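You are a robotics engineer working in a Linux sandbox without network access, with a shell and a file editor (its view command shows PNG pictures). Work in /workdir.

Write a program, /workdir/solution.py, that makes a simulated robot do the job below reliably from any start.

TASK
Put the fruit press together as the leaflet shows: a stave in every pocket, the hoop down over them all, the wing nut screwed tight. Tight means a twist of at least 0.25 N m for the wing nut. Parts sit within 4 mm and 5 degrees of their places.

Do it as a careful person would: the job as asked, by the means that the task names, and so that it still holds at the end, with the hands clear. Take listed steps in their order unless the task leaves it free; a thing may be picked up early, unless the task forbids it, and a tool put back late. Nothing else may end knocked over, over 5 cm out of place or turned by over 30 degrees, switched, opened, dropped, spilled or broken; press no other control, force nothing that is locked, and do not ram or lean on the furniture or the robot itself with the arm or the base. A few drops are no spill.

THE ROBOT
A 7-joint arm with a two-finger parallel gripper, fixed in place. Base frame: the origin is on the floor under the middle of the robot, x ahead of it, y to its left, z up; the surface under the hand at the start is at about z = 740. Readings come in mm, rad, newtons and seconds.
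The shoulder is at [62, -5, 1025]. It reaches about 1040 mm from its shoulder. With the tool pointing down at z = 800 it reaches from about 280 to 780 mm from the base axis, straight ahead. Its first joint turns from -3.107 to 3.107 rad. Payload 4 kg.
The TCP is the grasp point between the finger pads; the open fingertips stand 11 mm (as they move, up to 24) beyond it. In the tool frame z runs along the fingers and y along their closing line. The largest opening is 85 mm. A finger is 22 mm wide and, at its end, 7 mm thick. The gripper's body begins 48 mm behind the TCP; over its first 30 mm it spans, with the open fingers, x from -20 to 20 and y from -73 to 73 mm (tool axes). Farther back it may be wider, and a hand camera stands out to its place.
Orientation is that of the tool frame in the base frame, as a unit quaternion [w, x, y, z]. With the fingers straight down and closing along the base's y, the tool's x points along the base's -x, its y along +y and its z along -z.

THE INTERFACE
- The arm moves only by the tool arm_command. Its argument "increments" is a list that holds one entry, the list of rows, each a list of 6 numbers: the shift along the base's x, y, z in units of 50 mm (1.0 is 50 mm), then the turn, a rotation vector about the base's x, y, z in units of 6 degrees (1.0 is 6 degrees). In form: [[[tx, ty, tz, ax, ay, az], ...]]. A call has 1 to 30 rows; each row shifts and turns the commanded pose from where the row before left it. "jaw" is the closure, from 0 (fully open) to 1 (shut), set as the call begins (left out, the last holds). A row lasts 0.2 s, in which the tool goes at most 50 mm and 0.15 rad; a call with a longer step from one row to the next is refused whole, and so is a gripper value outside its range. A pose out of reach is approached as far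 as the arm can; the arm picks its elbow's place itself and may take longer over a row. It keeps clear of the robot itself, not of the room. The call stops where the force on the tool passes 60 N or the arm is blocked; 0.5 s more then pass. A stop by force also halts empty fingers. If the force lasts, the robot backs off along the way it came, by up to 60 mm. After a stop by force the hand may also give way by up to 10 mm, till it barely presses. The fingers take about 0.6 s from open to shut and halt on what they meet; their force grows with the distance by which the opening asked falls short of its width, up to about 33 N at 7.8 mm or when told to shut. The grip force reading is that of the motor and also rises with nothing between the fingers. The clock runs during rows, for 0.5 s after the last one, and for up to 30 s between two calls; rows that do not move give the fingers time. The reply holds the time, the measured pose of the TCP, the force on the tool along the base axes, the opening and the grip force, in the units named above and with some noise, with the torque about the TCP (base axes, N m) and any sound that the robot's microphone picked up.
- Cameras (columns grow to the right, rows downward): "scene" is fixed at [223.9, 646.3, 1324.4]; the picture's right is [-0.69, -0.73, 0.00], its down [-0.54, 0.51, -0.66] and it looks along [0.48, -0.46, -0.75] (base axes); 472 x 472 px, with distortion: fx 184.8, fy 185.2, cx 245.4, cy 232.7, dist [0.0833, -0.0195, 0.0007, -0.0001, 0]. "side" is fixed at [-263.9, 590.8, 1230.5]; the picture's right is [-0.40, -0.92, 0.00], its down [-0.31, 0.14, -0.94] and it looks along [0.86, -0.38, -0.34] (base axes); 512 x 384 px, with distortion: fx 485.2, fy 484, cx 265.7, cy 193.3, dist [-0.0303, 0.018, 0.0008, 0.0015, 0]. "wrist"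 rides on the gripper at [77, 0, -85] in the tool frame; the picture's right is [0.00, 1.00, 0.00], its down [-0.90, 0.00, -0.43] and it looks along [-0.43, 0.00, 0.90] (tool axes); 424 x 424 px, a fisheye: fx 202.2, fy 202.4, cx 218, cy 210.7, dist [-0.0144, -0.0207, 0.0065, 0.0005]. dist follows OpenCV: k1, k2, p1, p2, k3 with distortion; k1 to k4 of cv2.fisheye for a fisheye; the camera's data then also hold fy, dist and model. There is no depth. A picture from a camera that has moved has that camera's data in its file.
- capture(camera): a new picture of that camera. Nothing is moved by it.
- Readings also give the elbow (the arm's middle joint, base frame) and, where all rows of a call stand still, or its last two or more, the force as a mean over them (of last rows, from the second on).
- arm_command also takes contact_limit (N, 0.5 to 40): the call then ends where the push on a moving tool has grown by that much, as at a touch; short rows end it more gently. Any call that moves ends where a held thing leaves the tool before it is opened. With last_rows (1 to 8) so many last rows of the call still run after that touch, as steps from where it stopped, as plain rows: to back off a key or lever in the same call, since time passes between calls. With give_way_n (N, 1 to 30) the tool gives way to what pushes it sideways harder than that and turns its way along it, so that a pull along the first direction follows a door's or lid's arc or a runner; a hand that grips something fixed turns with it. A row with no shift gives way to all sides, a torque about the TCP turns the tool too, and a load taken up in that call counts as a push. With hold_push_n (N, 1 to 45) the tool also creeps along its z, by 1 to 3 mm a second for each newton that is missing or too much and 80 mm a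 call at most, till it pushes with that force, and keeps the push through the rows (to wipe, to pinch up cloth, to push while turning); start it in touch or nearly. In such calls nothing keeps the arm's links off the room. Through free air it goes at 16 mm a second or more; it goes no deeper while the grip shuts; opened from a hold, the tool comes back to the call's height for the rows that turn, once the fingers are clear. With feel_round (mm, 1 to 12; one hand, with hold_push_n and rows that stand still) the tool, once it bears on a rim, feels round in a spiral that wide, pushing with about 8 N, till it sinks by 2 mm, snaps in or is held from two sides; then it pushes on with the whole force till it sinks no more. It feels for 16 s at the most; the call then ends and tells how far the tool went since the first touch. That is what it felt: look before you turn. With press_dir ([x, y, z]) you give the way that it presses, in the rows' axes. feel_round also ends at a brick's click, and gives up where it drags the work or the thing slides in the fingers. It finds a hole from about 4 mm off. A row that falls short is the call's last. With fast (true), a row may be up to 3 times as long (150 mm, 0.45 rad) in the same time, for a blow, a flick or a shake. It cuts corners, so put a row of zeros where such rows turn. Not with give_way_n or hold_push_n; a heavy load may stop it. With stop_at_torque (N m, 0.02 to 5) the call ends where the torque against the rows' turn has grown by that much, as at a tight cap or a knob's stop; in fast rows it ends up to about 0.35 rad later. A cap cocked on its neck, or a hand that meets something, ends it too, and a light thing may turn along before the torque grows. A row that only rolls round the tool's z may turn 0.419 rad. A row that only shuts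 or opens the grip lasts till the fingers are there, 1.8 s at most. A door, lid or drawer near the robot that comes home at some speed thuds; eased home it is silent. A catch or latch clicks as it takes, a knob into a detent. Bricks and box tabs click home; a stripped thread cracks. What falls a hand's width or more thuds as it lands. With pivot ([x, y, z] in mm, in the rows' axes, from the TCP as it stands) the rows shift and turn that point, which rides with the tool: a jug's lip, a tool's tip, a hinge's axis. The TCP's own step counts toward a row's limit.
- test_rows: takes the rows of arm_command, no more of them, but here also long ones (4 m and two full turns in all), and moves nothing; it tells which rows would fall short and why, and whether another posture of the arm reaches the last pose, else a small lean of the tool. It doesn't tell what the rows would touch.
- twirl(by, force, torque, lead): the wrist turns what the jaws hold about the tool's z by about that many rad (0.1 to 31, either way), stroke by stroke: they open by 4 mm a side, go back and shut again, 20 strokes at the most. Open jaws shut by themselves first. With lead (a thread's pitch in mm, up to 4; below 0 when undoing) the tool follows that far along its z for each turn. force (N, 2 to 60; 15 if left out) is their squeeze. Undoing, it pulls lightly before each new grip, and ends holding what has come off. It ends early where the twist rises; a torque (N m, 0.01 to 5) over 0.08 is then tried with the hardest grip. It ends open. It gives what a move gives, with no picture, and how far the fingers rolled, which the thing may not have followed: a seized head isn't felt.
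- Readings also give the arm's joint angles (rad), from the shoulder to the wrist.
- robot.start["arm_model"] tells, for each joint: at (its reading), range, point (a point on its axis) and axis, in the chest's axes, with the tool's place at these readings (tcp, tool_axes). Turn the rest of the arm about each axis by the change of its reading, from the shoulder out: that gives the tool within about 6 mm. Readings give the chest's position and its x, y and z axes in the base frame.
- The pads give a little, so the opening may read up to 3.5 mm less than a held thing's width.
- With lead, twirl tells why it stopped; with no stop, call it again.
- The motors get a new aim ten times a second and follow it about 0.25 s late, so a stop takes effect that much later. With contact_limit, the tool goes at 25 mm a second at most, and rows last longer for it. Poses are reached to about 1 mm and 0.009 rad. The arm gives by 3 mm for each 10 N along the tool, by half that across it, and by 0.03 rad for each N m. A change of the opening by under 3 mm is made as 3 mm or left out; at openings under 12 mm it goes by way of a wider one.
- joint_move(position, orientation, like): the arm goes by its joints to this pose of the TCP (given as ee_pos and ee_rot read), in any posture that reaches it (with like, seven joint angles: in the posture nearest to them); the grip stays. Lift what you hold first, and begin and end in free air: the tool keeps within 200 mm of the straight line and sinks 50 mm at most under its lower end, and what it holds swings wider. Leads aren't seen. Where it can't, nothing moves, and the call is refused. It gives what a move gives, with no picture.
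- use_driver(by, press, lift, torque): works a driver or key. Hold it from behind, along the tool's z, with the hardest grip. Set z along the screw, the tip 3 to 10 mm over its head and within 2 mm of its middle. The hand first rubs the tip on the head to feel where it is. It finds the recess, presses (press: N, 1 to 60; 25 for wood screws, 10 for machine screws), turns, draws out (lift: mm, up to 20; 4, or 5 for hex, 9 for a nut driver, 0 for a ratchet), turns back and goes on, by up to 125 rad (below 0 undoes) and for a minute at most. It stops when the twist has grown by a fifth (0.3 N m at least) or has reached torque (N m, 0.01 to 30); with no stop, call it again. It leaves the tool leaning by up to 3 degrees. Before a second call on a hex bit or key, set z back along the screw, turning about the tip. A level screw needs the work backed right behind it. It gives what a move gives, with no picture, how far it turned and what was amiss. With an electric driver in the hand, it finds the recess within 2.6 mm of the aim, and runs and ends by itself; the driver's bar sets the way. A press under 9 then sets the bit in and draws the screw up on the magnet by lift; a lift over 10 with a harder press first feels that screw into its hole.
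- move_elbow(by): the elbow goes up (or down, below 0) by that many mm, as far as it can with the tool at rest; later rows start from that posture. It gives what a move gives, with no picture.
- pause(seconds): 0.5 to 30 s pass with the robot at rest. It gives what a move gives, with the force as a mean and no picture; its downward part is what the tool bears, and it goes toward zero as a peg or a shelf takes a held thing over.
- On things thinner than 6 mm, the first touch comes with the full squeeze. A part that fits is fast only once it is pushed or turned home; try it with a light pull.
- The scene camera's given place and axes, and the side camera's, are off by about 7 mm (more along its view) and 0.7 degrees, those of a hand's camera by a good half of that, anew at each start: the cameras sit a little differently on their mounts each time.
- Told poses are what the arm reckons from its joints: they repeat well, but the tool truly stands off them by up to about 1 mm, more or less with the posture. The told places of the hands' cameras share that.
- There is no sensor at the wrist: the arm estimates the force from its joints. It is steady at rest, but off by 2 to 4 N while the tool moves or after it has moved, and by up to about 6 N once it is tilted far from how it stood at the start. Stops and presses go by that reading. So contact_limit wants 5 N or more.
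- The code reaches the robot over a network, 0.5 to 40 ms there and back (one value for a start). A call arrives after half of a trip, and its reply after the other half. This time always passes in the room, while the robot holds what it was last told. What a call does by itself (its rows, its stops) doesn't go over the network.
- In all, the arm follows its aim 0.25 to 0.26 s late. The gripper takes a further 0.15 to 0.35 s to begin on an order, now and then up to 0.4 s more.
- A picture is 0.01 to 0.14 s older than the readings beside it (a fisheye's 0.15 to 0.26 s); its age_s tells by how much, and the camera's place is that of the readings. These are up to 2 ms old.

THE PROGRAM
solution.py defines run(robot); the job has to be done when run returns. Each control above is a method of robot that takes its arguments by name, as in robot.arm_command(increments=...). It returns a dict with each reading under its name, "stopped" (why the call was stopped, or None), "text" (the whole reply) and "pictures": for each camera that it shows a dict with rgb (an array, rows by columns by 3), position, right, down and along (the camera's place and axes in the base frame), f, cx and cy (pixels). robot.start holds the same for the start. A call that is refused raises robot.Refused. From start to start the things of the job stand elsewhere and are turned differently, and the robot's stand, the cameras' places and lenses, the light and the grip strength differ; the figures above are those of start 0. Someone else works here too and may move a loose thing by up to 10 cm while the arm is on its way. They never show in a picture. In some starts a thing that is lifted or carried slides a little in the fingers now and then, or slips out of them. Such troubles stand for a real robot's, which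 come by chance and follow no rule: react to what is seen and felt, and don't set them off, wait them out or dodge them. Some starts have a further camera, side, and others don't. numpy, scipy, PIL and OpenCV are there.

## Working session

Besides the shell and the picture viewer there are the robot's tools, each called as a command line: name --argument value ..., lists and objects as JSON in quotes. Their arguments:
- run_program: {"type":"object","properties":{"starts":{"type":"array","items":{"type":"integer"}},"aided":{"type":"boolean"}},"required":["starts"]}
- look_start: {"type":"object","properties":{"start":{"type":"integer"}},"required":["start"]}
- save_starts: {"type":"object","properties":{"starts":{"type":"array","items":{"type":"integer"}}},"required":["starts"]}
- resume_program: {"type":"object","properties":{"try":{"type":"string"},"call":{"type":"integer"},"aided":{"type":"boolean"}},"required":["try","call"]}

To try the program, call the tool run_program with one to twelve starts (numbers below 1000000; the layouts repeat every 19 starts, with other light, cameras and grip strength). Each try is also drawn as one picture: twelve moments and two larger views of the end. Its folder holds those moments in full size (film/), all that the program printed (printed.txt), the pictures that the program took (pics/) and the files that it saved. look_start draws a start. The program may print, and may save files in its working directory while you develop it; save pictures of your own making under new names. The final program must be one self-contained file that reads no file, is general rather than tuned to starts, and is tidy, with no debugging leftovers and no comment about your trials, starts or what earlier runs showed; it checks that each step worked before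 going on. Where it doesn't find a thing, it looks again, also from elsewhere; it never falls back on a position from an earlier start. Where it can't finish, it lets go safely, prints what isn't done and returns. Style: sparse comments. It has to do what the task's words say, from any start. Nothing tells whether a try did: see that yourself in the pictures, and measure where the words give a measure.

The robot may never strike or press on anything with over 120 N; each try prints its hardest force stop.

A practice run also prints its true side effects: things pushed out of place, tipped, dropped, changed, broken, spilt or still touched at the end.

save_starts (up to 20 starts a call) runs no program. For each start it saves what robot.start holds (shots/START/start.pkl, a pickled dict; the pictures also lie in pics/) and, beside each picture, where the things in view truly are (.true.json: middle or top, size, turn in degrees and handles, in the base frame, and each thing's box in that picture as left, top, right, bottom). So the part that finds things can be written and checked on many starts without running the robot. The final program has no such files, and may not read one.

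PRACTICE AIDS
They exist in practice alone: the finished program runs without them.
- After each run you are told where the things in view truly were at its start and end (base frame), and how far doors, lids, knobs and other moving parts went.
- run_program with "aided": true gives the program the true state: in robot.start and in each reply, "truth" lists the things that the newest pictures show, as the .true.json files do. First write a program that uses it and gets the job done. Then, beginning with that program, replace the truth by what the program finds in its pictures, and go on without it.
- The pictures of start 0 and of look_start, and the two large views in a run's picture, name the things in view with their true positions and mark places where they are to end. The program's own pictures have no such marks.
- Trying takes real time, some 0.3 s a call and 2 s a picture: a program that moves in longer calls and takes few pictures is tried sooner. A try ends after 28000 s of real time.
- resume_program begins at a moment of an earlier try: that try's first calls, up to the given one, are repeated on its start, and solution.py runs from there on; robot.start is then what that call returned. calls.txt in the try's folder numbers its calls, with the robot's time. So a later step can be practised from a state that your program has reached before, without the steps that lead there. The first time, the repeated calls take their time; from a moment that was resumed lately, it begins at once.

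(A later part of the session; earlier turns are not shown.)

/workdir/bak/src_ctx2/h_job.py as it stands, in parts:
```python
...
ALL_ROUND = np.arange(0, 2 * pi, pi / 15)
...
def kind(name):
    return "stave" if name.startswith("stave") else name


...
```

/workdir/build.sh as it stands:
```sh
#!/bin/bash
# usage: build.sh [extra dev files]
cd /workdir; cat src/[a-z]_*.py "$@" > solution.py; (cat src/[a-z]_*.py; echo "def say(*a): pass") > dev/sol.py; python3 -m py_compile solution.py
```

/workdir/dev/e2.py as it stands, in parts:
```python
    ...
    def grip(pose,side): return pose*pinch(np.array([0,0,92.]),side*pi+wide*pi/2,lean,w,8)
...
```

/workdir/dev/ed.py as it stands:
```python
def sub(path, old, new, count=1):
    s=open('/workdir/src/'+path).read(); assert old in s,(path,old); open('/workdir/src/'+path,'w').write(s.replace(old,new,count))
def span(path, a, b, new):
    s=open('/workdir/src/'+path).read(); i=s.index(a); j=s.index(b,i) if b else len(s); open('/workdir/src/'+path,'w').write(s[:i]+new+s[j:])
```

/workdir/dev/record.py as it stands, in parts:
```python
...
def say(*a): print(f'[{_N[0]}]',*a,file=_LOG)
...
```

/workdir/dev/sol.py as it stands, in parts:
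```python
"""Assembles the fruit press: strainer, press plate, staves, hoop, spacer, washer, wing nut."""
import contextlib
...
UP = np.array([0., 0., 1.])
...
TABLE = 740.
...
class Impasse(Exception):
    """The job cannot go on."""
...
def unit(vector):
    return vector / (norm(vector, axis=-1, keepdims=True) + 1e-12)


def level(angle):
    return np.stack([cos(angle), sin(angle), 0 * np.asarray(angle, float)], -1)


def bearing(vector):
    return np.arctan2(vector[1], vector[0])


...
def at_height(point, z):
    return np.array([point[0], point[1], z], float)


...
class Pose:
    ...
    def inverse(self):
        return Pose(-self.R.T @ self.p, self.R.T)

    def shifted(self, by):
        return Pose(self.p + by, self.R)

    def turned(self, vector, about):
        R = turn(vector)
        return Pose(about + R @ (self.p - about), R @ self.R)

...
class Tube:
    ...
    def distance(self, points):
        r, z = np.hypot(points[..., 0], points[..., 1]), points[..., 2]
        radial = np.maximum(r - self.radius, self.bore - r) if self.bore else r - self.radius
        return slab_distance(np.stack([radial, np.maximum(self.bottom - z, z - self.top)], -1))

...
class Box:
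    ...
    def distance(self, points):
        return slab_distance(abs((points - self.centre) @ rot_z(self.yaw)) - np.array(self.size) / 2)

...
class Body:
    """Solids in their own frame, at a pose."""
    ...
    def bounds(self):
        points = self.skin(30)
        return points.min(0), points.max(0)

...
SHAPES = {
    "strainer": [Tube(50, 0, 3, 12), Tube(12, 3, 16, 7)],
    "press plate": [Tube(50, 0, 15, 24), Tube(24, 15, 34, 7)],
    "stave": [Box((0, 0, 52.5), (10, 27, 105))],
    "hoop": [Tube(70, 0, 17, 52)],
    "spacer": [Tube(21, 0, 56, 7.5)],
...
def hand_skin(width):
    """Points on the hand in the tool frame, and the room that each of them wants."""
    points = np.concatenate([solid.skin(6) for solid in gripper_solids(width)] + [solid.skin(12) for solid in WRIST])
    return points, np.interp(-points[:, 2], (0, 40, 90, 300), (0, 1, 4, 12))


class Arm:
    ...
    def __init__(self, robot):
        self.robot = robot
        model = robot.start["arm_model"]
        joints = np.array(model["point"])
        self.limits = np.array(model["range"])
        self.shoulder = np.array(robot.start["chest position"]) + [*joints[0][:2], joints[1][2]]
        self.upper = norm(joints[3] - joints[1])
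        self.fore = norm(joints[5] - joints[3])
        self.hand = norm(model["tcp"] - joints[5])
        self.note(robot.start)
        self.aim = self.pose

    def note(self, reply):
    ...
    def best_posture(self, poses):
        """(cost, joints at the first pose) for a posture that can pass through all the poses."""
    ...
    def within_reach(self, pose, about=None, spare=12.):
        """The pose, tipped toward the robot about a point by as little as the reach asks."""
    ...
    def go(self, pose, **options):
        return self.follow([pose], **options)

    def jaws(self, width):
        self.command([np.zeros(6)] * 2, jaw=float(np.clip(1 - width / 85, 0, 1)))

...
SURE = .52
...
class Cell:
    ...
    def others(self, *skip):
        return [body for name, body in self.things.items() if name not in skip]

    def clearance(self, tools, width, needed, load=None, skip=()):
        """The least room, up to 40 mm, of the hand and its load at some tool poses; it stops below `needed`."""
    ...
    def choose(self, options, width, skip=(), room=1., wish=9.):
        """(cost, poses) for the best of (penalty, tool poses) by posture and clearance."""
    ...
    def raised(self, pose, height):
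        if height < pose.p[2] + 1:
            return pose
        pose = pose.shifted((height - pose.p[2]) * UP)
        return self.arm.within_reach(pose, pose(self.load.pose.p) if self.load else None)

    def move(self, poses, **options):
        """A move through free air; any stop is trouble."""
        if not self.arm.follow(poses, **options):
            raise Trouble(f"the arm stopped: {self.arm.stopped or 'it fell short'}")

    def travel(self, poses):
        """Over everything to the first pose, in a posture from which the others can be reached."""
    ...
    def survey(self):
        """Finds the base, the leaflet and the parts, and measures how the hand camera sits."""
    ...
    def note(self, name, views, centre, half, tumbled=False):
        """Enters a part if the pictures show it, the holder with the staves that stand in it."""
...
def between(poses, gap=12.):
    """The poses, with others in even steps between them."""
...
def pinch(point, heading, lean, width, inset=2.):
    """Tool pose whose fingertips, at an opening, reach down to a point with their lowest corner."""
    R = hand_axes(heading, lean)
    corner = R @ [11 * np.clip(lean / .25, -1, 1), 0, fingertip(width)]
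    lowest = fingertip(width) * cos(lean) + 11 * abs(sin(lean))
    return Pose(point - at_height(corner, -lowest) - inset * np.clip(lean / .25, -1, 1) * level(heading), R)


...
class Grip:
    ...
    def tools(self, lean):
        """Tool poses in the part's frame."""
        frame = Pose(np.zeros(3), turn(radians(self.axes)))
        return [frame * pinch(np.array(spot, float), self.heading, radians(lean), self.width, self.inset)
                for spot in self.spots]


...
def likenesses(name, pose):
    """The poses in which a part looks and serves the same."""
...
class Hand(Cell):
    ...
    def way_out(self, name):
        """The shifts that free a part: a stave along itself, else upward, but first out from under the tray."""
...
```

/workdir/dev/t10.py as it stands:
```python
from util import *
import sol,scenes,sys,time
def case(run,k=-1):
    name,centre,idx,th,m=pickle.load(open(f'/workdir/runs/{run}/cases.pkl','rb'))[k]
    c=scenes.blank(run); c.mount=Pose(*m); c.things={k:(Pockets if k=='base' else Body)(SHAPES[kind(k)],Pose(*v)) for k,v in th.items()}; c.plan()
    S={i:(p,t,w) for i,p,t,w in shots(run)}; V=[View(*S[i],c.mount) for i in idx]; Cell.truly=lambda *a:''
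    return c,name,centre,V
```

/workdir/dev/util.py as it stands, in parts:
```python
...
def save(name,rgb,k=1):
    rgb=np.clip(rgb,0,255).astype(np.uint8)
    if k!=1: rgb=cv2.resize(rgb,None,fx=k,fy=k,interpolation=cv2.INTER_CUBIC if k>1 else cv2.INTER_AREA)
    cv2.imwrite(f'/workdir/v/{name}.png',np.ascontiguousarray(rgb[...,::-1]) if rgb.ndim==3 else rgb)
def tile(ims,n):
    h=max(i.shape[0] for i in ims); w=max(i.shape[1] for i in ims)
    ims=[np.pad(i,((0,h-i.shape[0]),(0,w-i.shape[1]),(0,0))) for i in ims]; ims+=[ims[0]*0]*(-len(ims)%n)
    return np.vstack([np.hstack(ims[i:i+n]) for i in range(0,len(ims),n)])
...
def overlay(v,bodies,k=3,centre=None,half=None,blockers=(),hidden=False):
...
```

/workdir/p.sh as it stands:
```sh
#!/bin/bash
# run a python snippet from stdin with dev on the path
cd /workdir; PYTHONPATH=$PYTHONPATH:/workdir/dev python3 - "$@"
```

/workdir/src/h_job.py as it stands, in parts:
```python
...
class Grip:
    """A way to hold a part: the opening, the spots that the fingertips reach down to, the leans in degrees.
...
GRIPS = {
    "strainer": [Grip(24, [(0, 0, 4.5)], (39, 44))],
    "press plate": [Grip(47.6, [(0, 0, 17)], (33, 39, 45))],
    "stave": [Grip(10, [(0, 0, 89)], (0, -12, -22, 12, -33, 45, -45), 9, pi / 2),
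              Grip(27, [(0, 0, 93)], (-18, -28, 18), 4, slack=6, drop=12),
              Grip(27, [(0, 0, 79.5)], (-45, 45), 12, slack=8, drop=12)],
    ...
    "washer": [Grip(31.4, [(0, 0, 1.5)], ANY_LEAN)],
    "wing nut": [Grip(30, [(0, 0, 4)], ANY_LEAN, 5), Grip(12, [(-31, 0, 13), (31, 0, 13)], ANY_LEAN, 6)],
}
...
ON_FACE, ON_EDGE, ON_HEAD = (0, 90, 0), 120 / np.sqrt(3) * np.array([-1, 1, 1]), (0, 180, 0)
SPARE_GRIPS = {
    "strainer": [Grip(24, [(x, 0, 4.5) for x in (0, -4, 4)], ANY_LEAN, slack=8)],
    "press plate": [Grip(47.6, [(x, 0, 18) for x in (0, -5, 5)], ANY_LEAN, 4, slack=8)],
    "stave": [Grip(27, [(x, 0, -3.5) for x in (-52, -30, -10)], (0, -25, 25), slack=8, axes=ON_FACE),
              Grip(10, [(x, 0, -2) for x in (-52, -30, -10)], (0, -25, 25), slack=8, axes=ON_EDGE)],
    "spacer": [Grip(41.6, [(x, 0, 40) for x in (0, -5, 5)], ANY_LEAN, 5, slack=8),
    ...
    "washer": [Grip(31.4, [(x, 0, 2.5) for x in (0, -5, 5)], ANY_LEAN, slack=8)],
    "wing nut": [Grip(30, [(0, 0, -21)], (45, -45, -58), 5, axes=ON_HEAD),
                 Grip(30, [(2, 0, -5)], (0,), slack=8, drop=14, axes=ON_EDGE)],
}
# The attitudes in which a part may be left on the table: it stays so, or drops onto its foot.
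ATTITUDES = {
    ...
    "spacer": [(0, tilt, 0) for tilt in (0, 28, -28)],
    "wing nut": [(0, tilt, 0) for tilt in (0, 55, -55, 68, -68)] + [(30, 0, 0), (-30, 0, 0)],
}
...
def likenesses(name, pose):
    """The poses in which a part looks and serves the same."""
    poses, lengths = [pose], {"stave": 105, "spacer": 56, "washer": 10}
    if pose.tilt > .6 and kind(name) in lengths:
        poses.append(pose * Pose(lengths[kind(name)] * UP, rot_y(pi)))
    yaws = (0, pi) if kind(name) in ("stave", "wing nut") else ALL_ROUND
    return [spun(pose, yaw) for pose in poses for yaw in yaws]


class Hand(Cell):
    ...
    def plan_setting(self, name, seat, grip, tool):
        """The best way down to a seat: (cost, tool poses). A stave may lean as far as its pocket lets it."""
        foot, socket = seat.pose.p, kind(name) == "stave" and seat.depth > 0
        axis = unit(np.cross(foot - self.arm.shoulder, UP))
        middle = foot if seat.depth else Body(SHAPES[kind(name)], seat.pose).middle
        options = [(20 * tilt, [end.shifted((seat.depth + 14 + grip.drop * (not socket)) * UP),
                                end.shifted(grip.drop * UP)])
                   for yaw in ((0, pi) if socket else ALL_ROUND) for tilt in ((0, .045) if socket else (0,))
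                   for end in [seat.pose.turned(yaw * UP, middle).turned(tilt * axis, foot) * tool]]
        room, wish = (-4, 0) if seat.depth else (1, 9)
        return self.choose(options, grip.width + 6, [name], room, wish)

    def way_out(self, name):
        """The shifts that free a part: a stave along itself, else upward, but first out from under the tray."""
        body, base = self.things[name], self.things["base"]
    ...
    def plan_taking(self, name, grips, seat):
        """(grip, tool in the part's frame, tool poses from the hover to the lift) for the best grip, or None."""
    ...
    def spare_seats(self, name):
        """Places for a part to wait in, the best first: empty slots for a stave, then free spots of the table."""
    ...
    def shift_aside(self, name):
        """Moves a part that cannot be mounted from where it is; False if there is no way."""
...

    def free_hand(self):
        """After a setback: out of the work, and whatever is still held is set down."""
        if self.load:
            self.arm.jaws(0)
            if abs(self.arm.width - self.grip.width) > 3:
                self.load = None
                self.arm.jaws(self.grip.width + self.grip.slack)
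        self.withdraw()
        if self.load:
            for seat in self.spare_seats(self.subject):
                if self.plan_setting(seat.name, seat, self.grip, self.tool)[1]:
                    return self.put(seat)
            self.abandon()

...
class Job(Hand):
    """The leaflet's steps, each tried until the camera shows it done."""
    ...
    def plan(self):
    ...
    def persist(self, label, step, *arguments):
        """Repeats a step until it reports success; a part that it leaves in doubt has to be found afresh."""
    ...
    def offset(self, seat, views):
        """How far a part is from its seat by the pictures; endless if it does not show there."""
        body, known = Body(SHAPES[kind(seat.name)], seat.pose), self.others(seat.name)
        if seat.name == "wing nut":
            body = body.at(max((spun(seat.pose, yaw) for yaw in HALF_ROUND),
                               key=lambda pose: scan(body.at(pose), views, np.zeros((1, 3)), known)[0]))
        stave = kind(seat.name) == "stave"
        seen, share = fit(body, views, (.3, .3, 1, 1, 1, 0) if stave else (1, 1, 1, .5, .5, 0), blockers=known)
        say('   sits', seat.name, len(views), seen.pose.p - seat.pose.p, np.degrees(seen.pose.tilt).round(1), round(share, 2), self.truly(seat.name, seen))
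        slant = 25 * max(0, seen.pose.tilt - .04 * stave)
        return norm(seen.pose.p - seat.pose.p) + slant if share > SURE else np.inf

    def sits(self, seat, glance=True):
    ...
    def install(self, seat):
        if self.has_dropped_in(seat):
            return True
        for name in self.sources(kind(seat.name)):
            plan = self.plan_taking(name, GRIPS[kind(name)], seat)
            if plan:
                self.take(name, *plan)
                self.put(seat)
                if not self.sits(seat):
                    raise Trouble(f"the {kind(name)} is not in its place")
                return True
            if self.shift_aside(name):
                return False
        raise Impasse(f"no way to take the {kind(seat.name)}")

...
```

View /workdir/v/a.png

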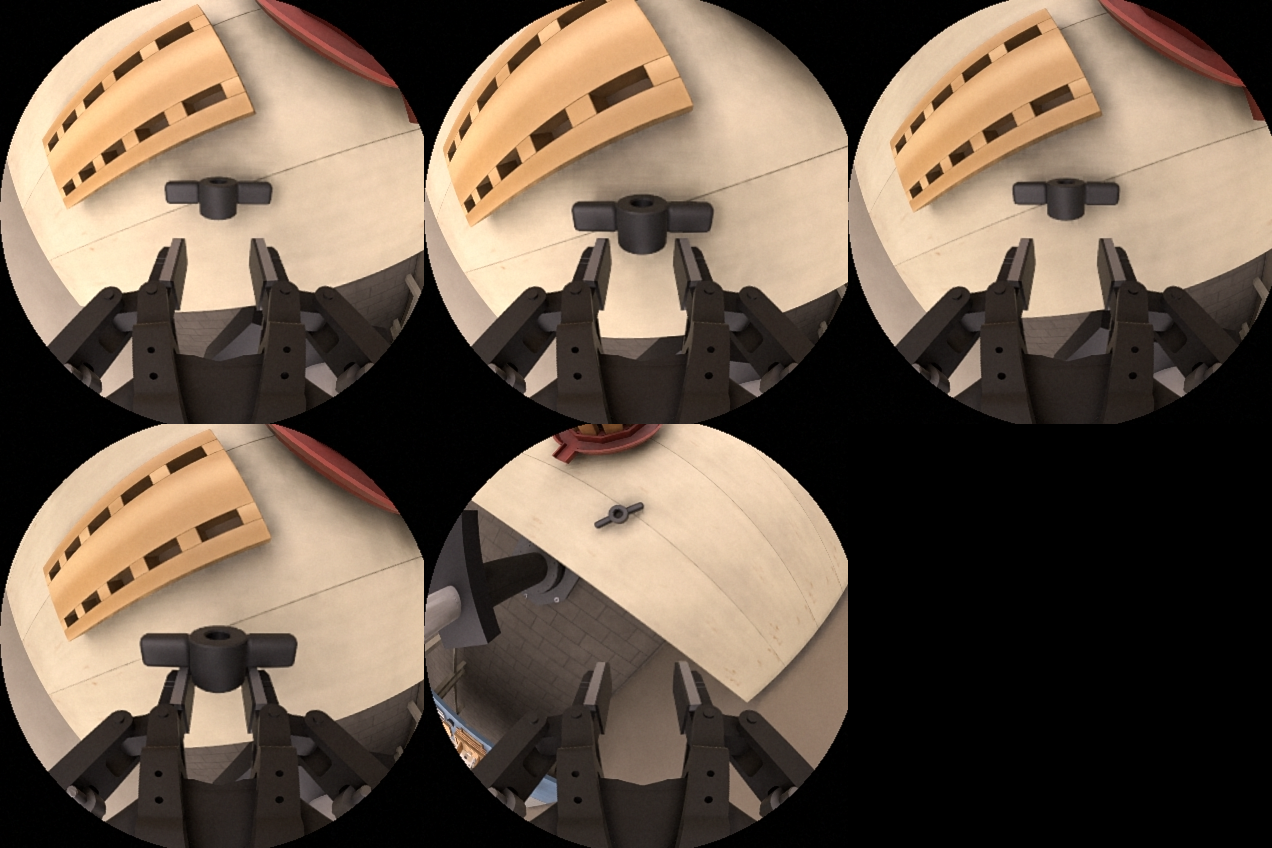

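```bash
cd /workdir; ./p.sh <<'E'
from ed import *
f='h_job.py'
sub(f,'''    "wing nut": [Grip(30, [(0, 0, -21)], (45, -45, -58), 5, axes=ON_HEAD),
                 Grip(30, [(2, 0, -5)], (0,), slack=8, drop=14, axes=ON_EDGE)],
''','''    "wing nut": [Grip(30, [(0, 0, -21)], (45, -45, -58, 0, -22, 22), 5, axes=ON_HEAD),
                 Grip(12, [(x, 0, -22) for x in (-31, 31)], (0, -25, 25), 6, axes=ON_HEAD),
                 Grip(30, [(4.5, 0, -5)], (0,), slack=8, axes=ON_EDGE)],
''')
sub(f,'''# The attitudes in which a part may be left on the table: it stays so, or drops onto its foot.''','''# The attitudes in which a part may be left on the table, the best first: it stays so, or tips onto its foot or head.''')
sub(f,'''(0, 55, -55, 68, -68)] + [(30, 0, 0), (-30, 0, 0)],''','''(0, 55, -55, 68, -68, 180)] + [(150, 0, 0), (-150, 0, 0)],''')
sub(f,'''{"stave": 105, "spacer": 56, "washer": 10}''','''{"stave": 105, "hoop": 17, "spacer": 56, "washer": 10}''')
span(f,'''        """The best way down to a seat''','''        room, wish =''','''        """The best way down to a seat: (cost, tool poses).

        A stave may lean as far as its pocket lets it. On the table a long part is best laid crosswise to the arm."""
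        foot, socket = seat.pose.p, kind(name) == "stave" and seat.depth > 0
        across = unit(np.cross(foot - self.arm.shoulder, UP))
        middle = foot if seat.depth else Body(SHAPES[kind(name)], seat.pose).middle
        options = []
        for yaw, tilt in itertools.product(*(((0, pi), (0, .045)) if socket else (ALL_ROUND, (0,)))):
            pose = seat.pose.turned(yaw * UP, middle).turned(tilt * across, foot)
            lengthwise = 0 if seat.depth else abs(np.cross(pose.R[:, 0 if name == "wing nut" else 2], across)[2])
            heights = (seat.depth + 14 + grip.drop * (not socket), grip.drop)
            options.append((20 * tilt + 4 * lengthwise, [(pose * tool).shifted(z * UP) for z in heights]))
''')
E
cat > dev/drill.py <<'E'


# ---- development only: drop one part over and over
_PART,_ROUNDS='wing nut',5
def _drop(c,seat,rng):
    arm=c.arm; c.move([c.raised(arm.aim,arm.aim.p[2]+rng.uniform(40,180))],rest=0)
    to=unit(at_height(seat.pose.p-arm.aim.p,0)); far=rng.uniform(0,.5)*max(0,norm((seat.pose.p-arm.aim.p)[:2])-90); step=rng.uniform(0,15)
    arm.go(arm.within_reach(arm.aim.shifted(far*to)),rest=0)
    arm.go(arm.within_reach(arm.aim.shifted(3*step*to)),step=step+.1,rest=1,jaw=1-(arm.width+5)/85); say('DROPPED',c.foot())
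def _assemble(c):
    c.survey(); c.plan(); rng=np.random.default_rng(int(abs(c.robot.start['pictures']['scene']['position'][0])*1000)); seat=c.seats[_PART]; n=[0]
    def put(s,put=c.put):
        if s is not seat: return put(s)
        say('RECOVERED',n[0]); n[0]+=1
        if n[0]>_ROUNDS: raise Impasse('drill over')
        _drop(c,seat,rng); raise Impasse('again')
    c.put=put; c.has_dropped_in=lambda s:False
    while True:
        try: c.persist(_PART,c.install,seat)
        except Impasse as e:
            if str(e)!='again': raise
            c.spy('trouble')
Job.assemble=_assemble
E
./build.sh dev/spy.py dev/drill.py dev/record.py; ./p.sh <<'E'
from t10 import *
for run in ('022_start130','022_start126','022_start135','022_start109'):
    c,name,centre,V=case(run); c.note(name,V,centre,300,True); b=c.things[name]; t=time.time()
    p=c.plan_taking(name,GRIPS[name],c.seats[name])
    if p: print(run,'direct'); continue
    for seat in c.spare_seats(name):
        p=c.plan_taking(name,GRIPS[name]+SPARE_GRIPS[name],seat)
        if p: break
    print(run,b.middle,p and (p[0].width,round(np.degrees(np.arccos(-p[2][1].R[2,2]))),seat.pose.p,round(np.degrees(seat.pose.tilt))),round(time.time()-t))
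E
```

```text
022_start130 [529.55  70.52 753.  ] (12, 25, array([567.36,  36.82, 774.01]), 68) 5
022_start126 [433.89 301.41 753.  ] None 3
022_start135 [369.47 385.91 753.  ] (12, 25, array([573.56,  79.9 , 774.24]), 68) 8
022_start109 direct
```

```bash
cd /workdir; ./p.sh <<'E'
from t10 import *
c,name,centre,V=case('022_start126'); c.note(name,V,centre,300,True); b=c.things[name]; base=c.things['base'].pose
print(base.inverse()(b.middle),np.degrees(b.pose.yaw-base.yaw),c.way_out(name),len(c.spare_seats(name)))
for g in SPARE_GRIPS[name][:2]:
  for lean in g.leans:
    out=[]
    for tool in g.tools(lean):
      for same in likenesses(name,b.pose):
        end=same*tool; P=[end.shifted(by) for by in (50*UP,0*UP)]
        out.append((round(float(c.arm.best_posture(P)[0]),1),round(float(c.clearance(between(P),g.width+g.slack,-99,skip=[name])))))
    print(g.width,lean,out)
save('a',overlay(V[0],[b],2))
E
```

```text
[ 99.44 -87.25 -38.45] 42.97569460854178 [array([0., 0., 2.]), array([0., 0., 2.]), array([ 0.,  0., 50.])] 24
30 45 [(0.3, -2), (0.1, -17)]
30 -45 [(0.9, -4), (1.3, -2)]
30 -58 [(1.7, -8), (1.3, -10)]
30 0 [(0.0, -10), (0.0, -10)]
30 -22 [(0.6, -10), (0.4, -5)]
30 22 [(0.4, -5), (0.1, -10)]
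12 0 [(0.0, -2), (0.0, -8), (0.0, -8), (0.0, -2)]
12 -25 [(0.6, -8), (0.4, -7), (0.6, -3), (0.4, -1)]
12 25 [(0.4, -1), (0.1, -3), (0.4, -7), (0.1, -8)]
```

View /workdir/v/a.png

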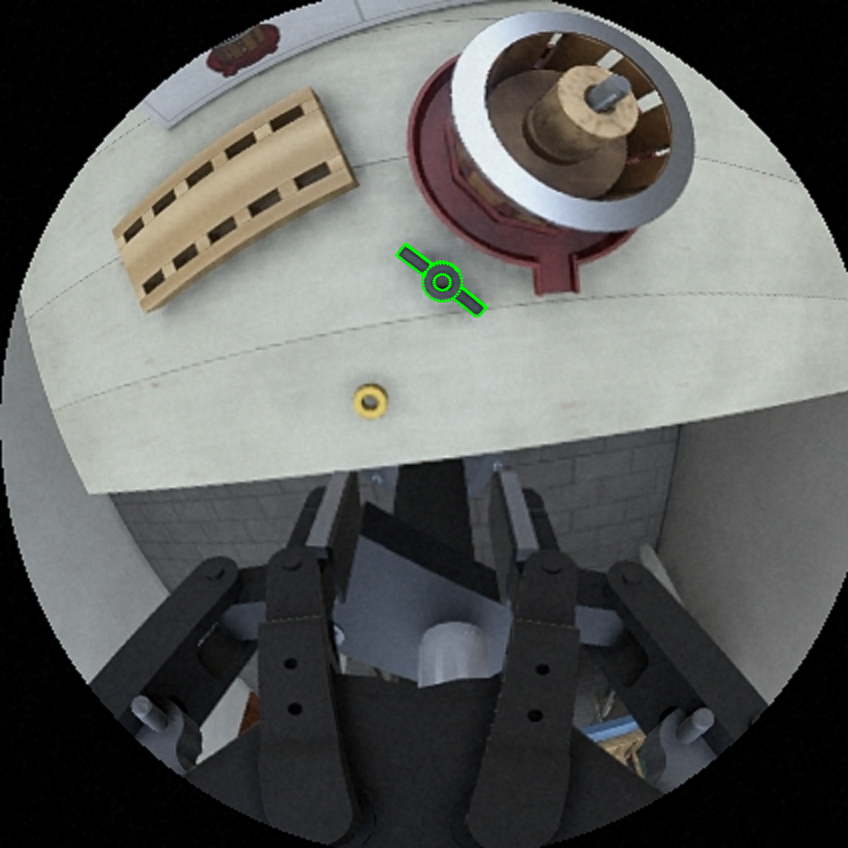

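```bash
cd /workdir; cat runs/019_*/notes.txt runs/022_*/notes.txt | grep ' sits ' | sed 's/stave in pocket [0-9]*/stave/; s/press plate/plate/; s/wing nut/nut/; s/TRUE.*//' | python3 -c "
import sys,re,collections,numpy as np
D=collections.defaultdict(list)
for l in sys.stdin:
    m=re.search(r'sits (\w+) (\d) \[(.*)\] (\S+) (\S+)',l); D[m[1],m[2]].append((float(m[5]),float(np.linalg.norm([float(x) for x in m[3].split()])),float(m[4])))
for k,v in sorted(D.items()):
    v=np.array(v); print(k,len(v),'share',np.sort(v[:,0])[:12],'max',v[:,0].max(),'off max',v[:,1].max().round(1),'tilt',v[:,2].max())
"; cat runs/019_*/notes.txt runs/022_*/notes.txt | grep 'nut sighted' | sed 's/TRUE.*//' | awk '{print $NF}' | sort | tr '\n' ' '; grep -h twist runs/019_*/notes.txt | tr '\n' ' '; grep -h ' seen ' runs/019_*/notes.txt runs/022_*/notes.txt | sed 's/ grip.*//; s/^\[[0-9]*\] //; s/ seen.*\]//; s/ in slot [0-9]*//' | awk '$NF<.6' | sort | tr '\n' ';'
```

```text
('hoop', '1') 17 share [0.65 0.65 0.66 0.68 0.68 0.68 0.68 0.69 0.69 0.7  0.72 0.72] max 0.79 off max 1.9 tilt 0.5
('nut', '1') 12 share [0.54 0.56 0.58 0.59 0.61 0.62 0.65 0.65 0.67 0.68 0.7  0.72] max 0.72 off max 2.7 tilt 0.3
('nut', '3') 4 share [0.37 0.42 0.59 0.61] max 0.61 off max 1.0 tilt 0.7
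('plate', '1') 18 share [0.76 0.79 0.8  0.8  0.83 0.83 0.83 0.83 0.84 0.84 0.86 0.86] max 0.9 off max 1.8 tilt 0.4
('spacer', '1') 15 share [0.77 0.78 0.78 0.8  0.81 0.82 0.82 0.84 0.85 0.86 0.86 0.87] max 0.94 off max 1.4 tilt 0.5
('spacer', '3') 3 share [0.2  0.24 0.3 ] max 0.3 off max 1.8 tilt 0.3
('stave', '1') 180 share [0.58 0.58 0.59 0.61 0.61 0.61 0.62 0.63 0.64 0.65 0.66 0.66] max 0.93 off max 1.8 tilt 0.8
('strainer', '1') 18 share [0.68 0.71 0.72 0.79 0.83 0.84 0.85 0.86 0.87 0.88 0.88 0.89] max 0.92 off max 2.8 tilt 0.3
('strainer', '3') 4 share [0.28 0.7  0.7  0.74] max 0.74 off max 2.9 tilt 0.6
('washer', '1') 14 share [0.63 0.66 0.77 0.77 0.79 0.79 0.8  0.8  0.8  0.8  0.81 0.82] max 0.85 off max 3.2 tilt 0.1
('washer', '3') 3 share [0.49 0.52 0.73] max 0.73 off max 1.6 tilt 0.1
0.61 0.62 0.62 0.63 0.63 0.63 0.64 0.64 0.65 0.65 0.65 0.66 0.66 0.67 0.67 0.68 0.69 0.7 0.72 0.72 0.72 0.73 0.73 0.73 [491] twist 0.76 0.05 [444] twist 1.0499999999999998 0.12 [461] twist 0.9600000000000001 -0.05 [493] twist 0.76 0.2 [469] twist 0.8800000000000001 -0.07 [527] twist 0.87 0.03 [485] twist 0.78 -0.04 [549] twist 1.01 0.08 [517] twist 0.54 0.22 [451] twist 0.91 -0.03 hoop 0.06;press plate 0.14;spacer 0.57;stave 0.52;stave 0.57;stave 0.58;strainer 0.16;strainer 0.57;strainer 0.57;strainer 0.58;strainer 0.58;strainer 0.59;washer 0.59;
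```

```bash
cd /workdir; ./p.sh <<'E'
from ed import *
f='h_job.py'
sub(f,'''        return norm(seen.pose.p - seat.pose.p) + slant if share > SURE else np.inf
''','''        needed = SURE + .07 if seat.name == "washer" else SURE  # rod and spacer mimic some of the washer's edges
        return norm(seen.pose.p - seat.pose.p) + slant if share > needed else np.inf
''')
sub(f,'''    def free_hand(self):''','''    def plan_pushing(self, name):
        """Tool poses in which the shut fingers come down behind a part and push it into the open, or None."""
        body, base = self.things[name], self.things["base"].pose
        skin, ways = body.skin(4) - body.middle, []
        for way in level(ALL_ROUND):
            room = [min(other.distance(skin + body.middle + far * way).min() for other in self.others(name))
                    for far in (0, 10, 25, 45, 70)]
            if min(room) > min(room[0], 3) - .5 and base.inverse()(body.middle + 70 * way)[0] < 190:
                ways.append((min(room[-1], 60) - .05 * abs(norm(body.middle + 70 * way - self.arm.shoulder) - 620), way))
        for _, way in sorted(ways, key=lambda entry: -entry[0]):
            tail = (skin[abs(skin @ np.cross(UP, way)) < 12] @ way).min()
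            behind = at_height(body.middle + (tail - 18) * way, TABLE + 3)
            options = [(2 * abs(lean) + abs(cos(heading - bearing(way))), [start.shifted(70 * UP), start])
                       for heading, lean in itertools.product(ALL_ROUND[::2], (0, -.35, -.7))
                       for start in [pinch(behind, heading, lean, 0, 0)]]
            poses = self.choose(options, 0)[1]
            path = poses and [*poses, *(pose.shifted(80 * way) for pose in poses[::-1])]
            if path and self.choose([(0, path)], 0, [name])[1]:
                return path
        return None

    def push_out(self, name):
        """Frees a part that lies where the fingers cannot get round it; False if there is no way."""
        poses = self.things[name].bounds[0][2] < TABLE + 4 and self.plan_pushing(name)
        if poses:
            say(name, 'push', poses[1].p, poses[2].p)
            self.arm.jaws(0)
            self.travel(poses)
            self.subject, self.hover = name, poses[0]
            if self.arm.go(poses[1], step=5, contact_limit=9):
                self.arm.go(poses[2], step=5, contact_limit=12)
                self.hover = self.arm.aim.shifted(70 * UP)
        return bool(poses)

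    def free_hand(self):''')
sub(f,'''            if self.shift_aside(name):
                return False
''','''            if self.shift_aside(name) or self.push_out(name):
                return False
''')
s=open('/workdir/dev/drill.py').read().replace("rng.uniform(0,.5)*max(0,norm((seat.pose.p-arm.aim.p)[:2])-90)","rng.uniform(0,1)*max(0,norm((seat.pose.p-arm.aim.p)[:2])-125)"); open('/workdir/dev/drill.py','w').write(s)
E
./build.sh dev/spy.py dev/drill.py dev/record.py; ./p.sh <<'E'
from t10 import *
for run,k in (('022_start126',-1),('018_start51',-1),('018_start46',-1),('018_start44',-1)):
    c,name,centre,V=case(run,k); b=c.note(name,V,centre,300,True); t=time.time()
    for name in [n for n in c.things if 'astray' in n or n==name]:
        b=c.things[name]; p=c.plan_pushing(name); base=c.things['base'].pose.inverse()
        print(run,name,base(b.middle),round(np.degrees(b.pose.tilt)),p and (base(p[1].p),base(p[2].p),p[1].R[:,2]),round(time.time()-t))
E
```

```text
022_start126 wing nut [ 99.44 -87.25 -38.45] 180 (array([  47.91, -121.35,  -22.74]), array([119.15, -84.96, -22.74]), array([ 0.52, -0.38, -0.76])) 1
018_start51 stave astray 0 [  35.35 -106.47  -46.46] 90 None 1
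018_start46 stave astray 0 [  65.97 -115.46  -37.8 ] 90 None 1
018_start44 stave astray 0 [-109.56  -87.02  -46.2 ] 90 None 1
```

```bash
cd /workdir; ./p.sh <<'E'
from t10 import *
ims=[]
for run,k in (('018_start51',-1),('018_start46',-1),('018_start44',-1)):
    c,name,centre,V=case(run,k); b=c.note(name,V,centre,300,True); name='stave astray 0'; base=c.things['base'].pose
    ims.append(overlay(V[0],[b],2,b.middle,105)); skin=b.skin(4)-b.middle
    for way in level(ALL_ROUND):
        room=[min(o.distance(skin+b.middle+far*way).min() for o in c.others(name)) for far in (0,10,25,45,70)]
        if min(room) > min(room[0], 3) - .5:
            tail = (skin[abs(skin @ np.cross(UP, way)) < 12] @ way).min(); behind = at_height(b.middle + (tail - 18) * way, TABLE + 3)
            print(run[-2:],round(np.degrees(bearing(way)-base.yaw)),np.round(room),base.inverse()(behind),round(max(c.clearance([pinch(behind,h,l,0,0)],0,-99) for h in ALL_ROUND[::2] for l in (0,-.35,-.7))))
save('a',tile(ims,3))
E
```

```text
51 192 [13. 13.  4.  7. 10.] [105.81 -91.54 -48.46] 8
51 288 [13. 18. 20. 17. 16.] [ 25.45 -75.93 -48.46] -9
51 300 [13. 18. 25.  9.  4.] [ 18.71 -77.61 -48.46] -9
51 360 [13. 14. 17. 23. 15.] [ -36.42 -106.42  -48.46] 4
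51 12 [13. 13. 14. 16. 20.] [ -35.12 -121.4   -48.46] 2
51 24 [13. 13. 13. 13. 12.] [ -29.52 -135.3   -48.46] 2
46 -132 [ 4.  5.  7. 13. 24.] [101.86 -75.46 -48.3 ] -14
46 -120 [ 4.  6. 10. 15. 21.] [101.05 -54.46 -48.3 ] -12
46 -108 [4. 4. 5. 6. 7.] [ 87.65 -48.35 -48.3 ] -3
44 255 [15. 19. 21. 14.  5.] [-90.97 -17.31 -48.2 ] -3
44 267 [15. 17. 23. 23. 19.] [-105.91  -15.63  -48.2 ] -2
44 279 [15. 16. 20. 28. 33.] [-120.87  -16.18  -48.2 ] 0
44 291 [15. 15. 16. 20. 18.] [-135.46  -19.8   -48.2 ] 4
44 303 [15. 14. 13. 14.  5.] [-144.11  -33.97  -48.2 ] 5
44 87 [15. 13. 12. 12. 12.] [-113.22 -158.42  -48.2 ] 11
44 99 [15. 14. 14. 15. 17.] [ -98.25 -157.87  -48.2 ] 11
44 111 [15. 15. 17. 18. 12.] [ -83.66 -154.25  -48.2 ] 11
```

View /workdir/v/a.png

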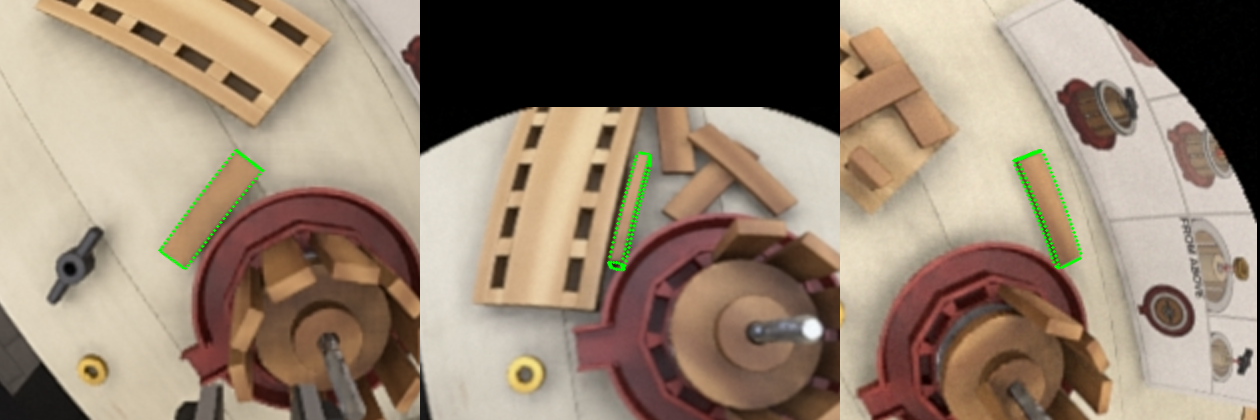

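```bash
cd /workdir; ./p.sh <<'E'
from ed import *
f='h_job.py'
span(f,'''        body, base = self.things[name], self.things["base"].pose
        skin, ways''','''    def push_out''','''        body, base, fingers = self.things[name], self.things["base"].pose, hand_skin(0)[0]
        skin, options = body.skin(4), []
        for way, far in itertools.product(level(ALL_ROUND), (70, 35)):
            room = [min(other.distance(skin + share * far * way).min() for other in self.others(name))
                    for share in (0, .15, .4, .7, 1)]
            goal = body.middle + far * way
            if min(room) < min(room[0], 3) - .5 or base.inverse()(goal)[0] > 190:
                continue
            gain = min(room[-1], 50) + .5 * norm(goal - base.p) - .05 * abs(norm(goal - self.arm.shoulder) - 620)
            tail = (skin[abs((skin - goal) @ np.cross(UP, way)) < 12] @ way).min() - goal @ way
            for heading, lean in itertools.product(ALL_ROUND[::2], (0, -.35, -.7)):
                start = pinch(at_height(goal + (tail - 17) * way, TABLE + 3), heading, lean, 0, 0)
                if body.distance(start(fingers)).min() > 2 and self.clearance([start], 0, 1) >= 1:
                    down = [start.shifted(70 * UP), start]
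                    options.append((abs(lean) + abs(cos(heading - bearing(way))) - .1 * gain,
                                    down + [pose.shifted((far + 10) * way) for pose in down[::-1]]))
        return self.choose(options, 0, [name])[1]

''')
E
./build.sh dev/spy.py dev/drill.py dev/record.py; ./p.sh <<'E'
from t10 import *
for run,k in (('022_start126',-1),('018_start51',-1),('018_start46',-1),('018_start44',-1)):
    c,name,centre,V=case(run,k); b=c.note(name,V,centre,300,True); t=time.time()
    for name in [n for n in c.things if 'astray' in n or n==name]:
        b=c.things[name]; p=c.plan_pushing(name); base=c.things['base'].pose.inverse()
        print(run,name,base(b.middle),round(np.degrees(b.pose.tilt)),p and (base(p[1].p),base(p[2].p),p[1].R[:,2]),round(time.time()-t))
E
```

```text
022_start126 wing nut [ 99.44 -87.25 -38.45] 180 (array([  48.8 , -120.89,  -22.74]), array([120.04, -84.5 , -22.74]), array([ 0.52, -0.38, -0.76])) 4
018_start51 stave astray 0 [  35.35 -106.47  -46.46] 90 (array([108.47, -98.05, -22.75]), array([  64.44, -107.38,  -22.75]), array([ 0.32, -0.56, -0.76])) 3
018_start46 stave astray 0 [  65.97 -115.46  -37.8 ] 90 None 1
018_start44 stave astray 0 [-109.56  -87.02  -46.2 ] 90 (array([ -85.93, -153.83,  -21.55]), array([-102.11, -111.84,  -21.55]), array([ 0.17,  0.3 , -0.94])) 2
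```

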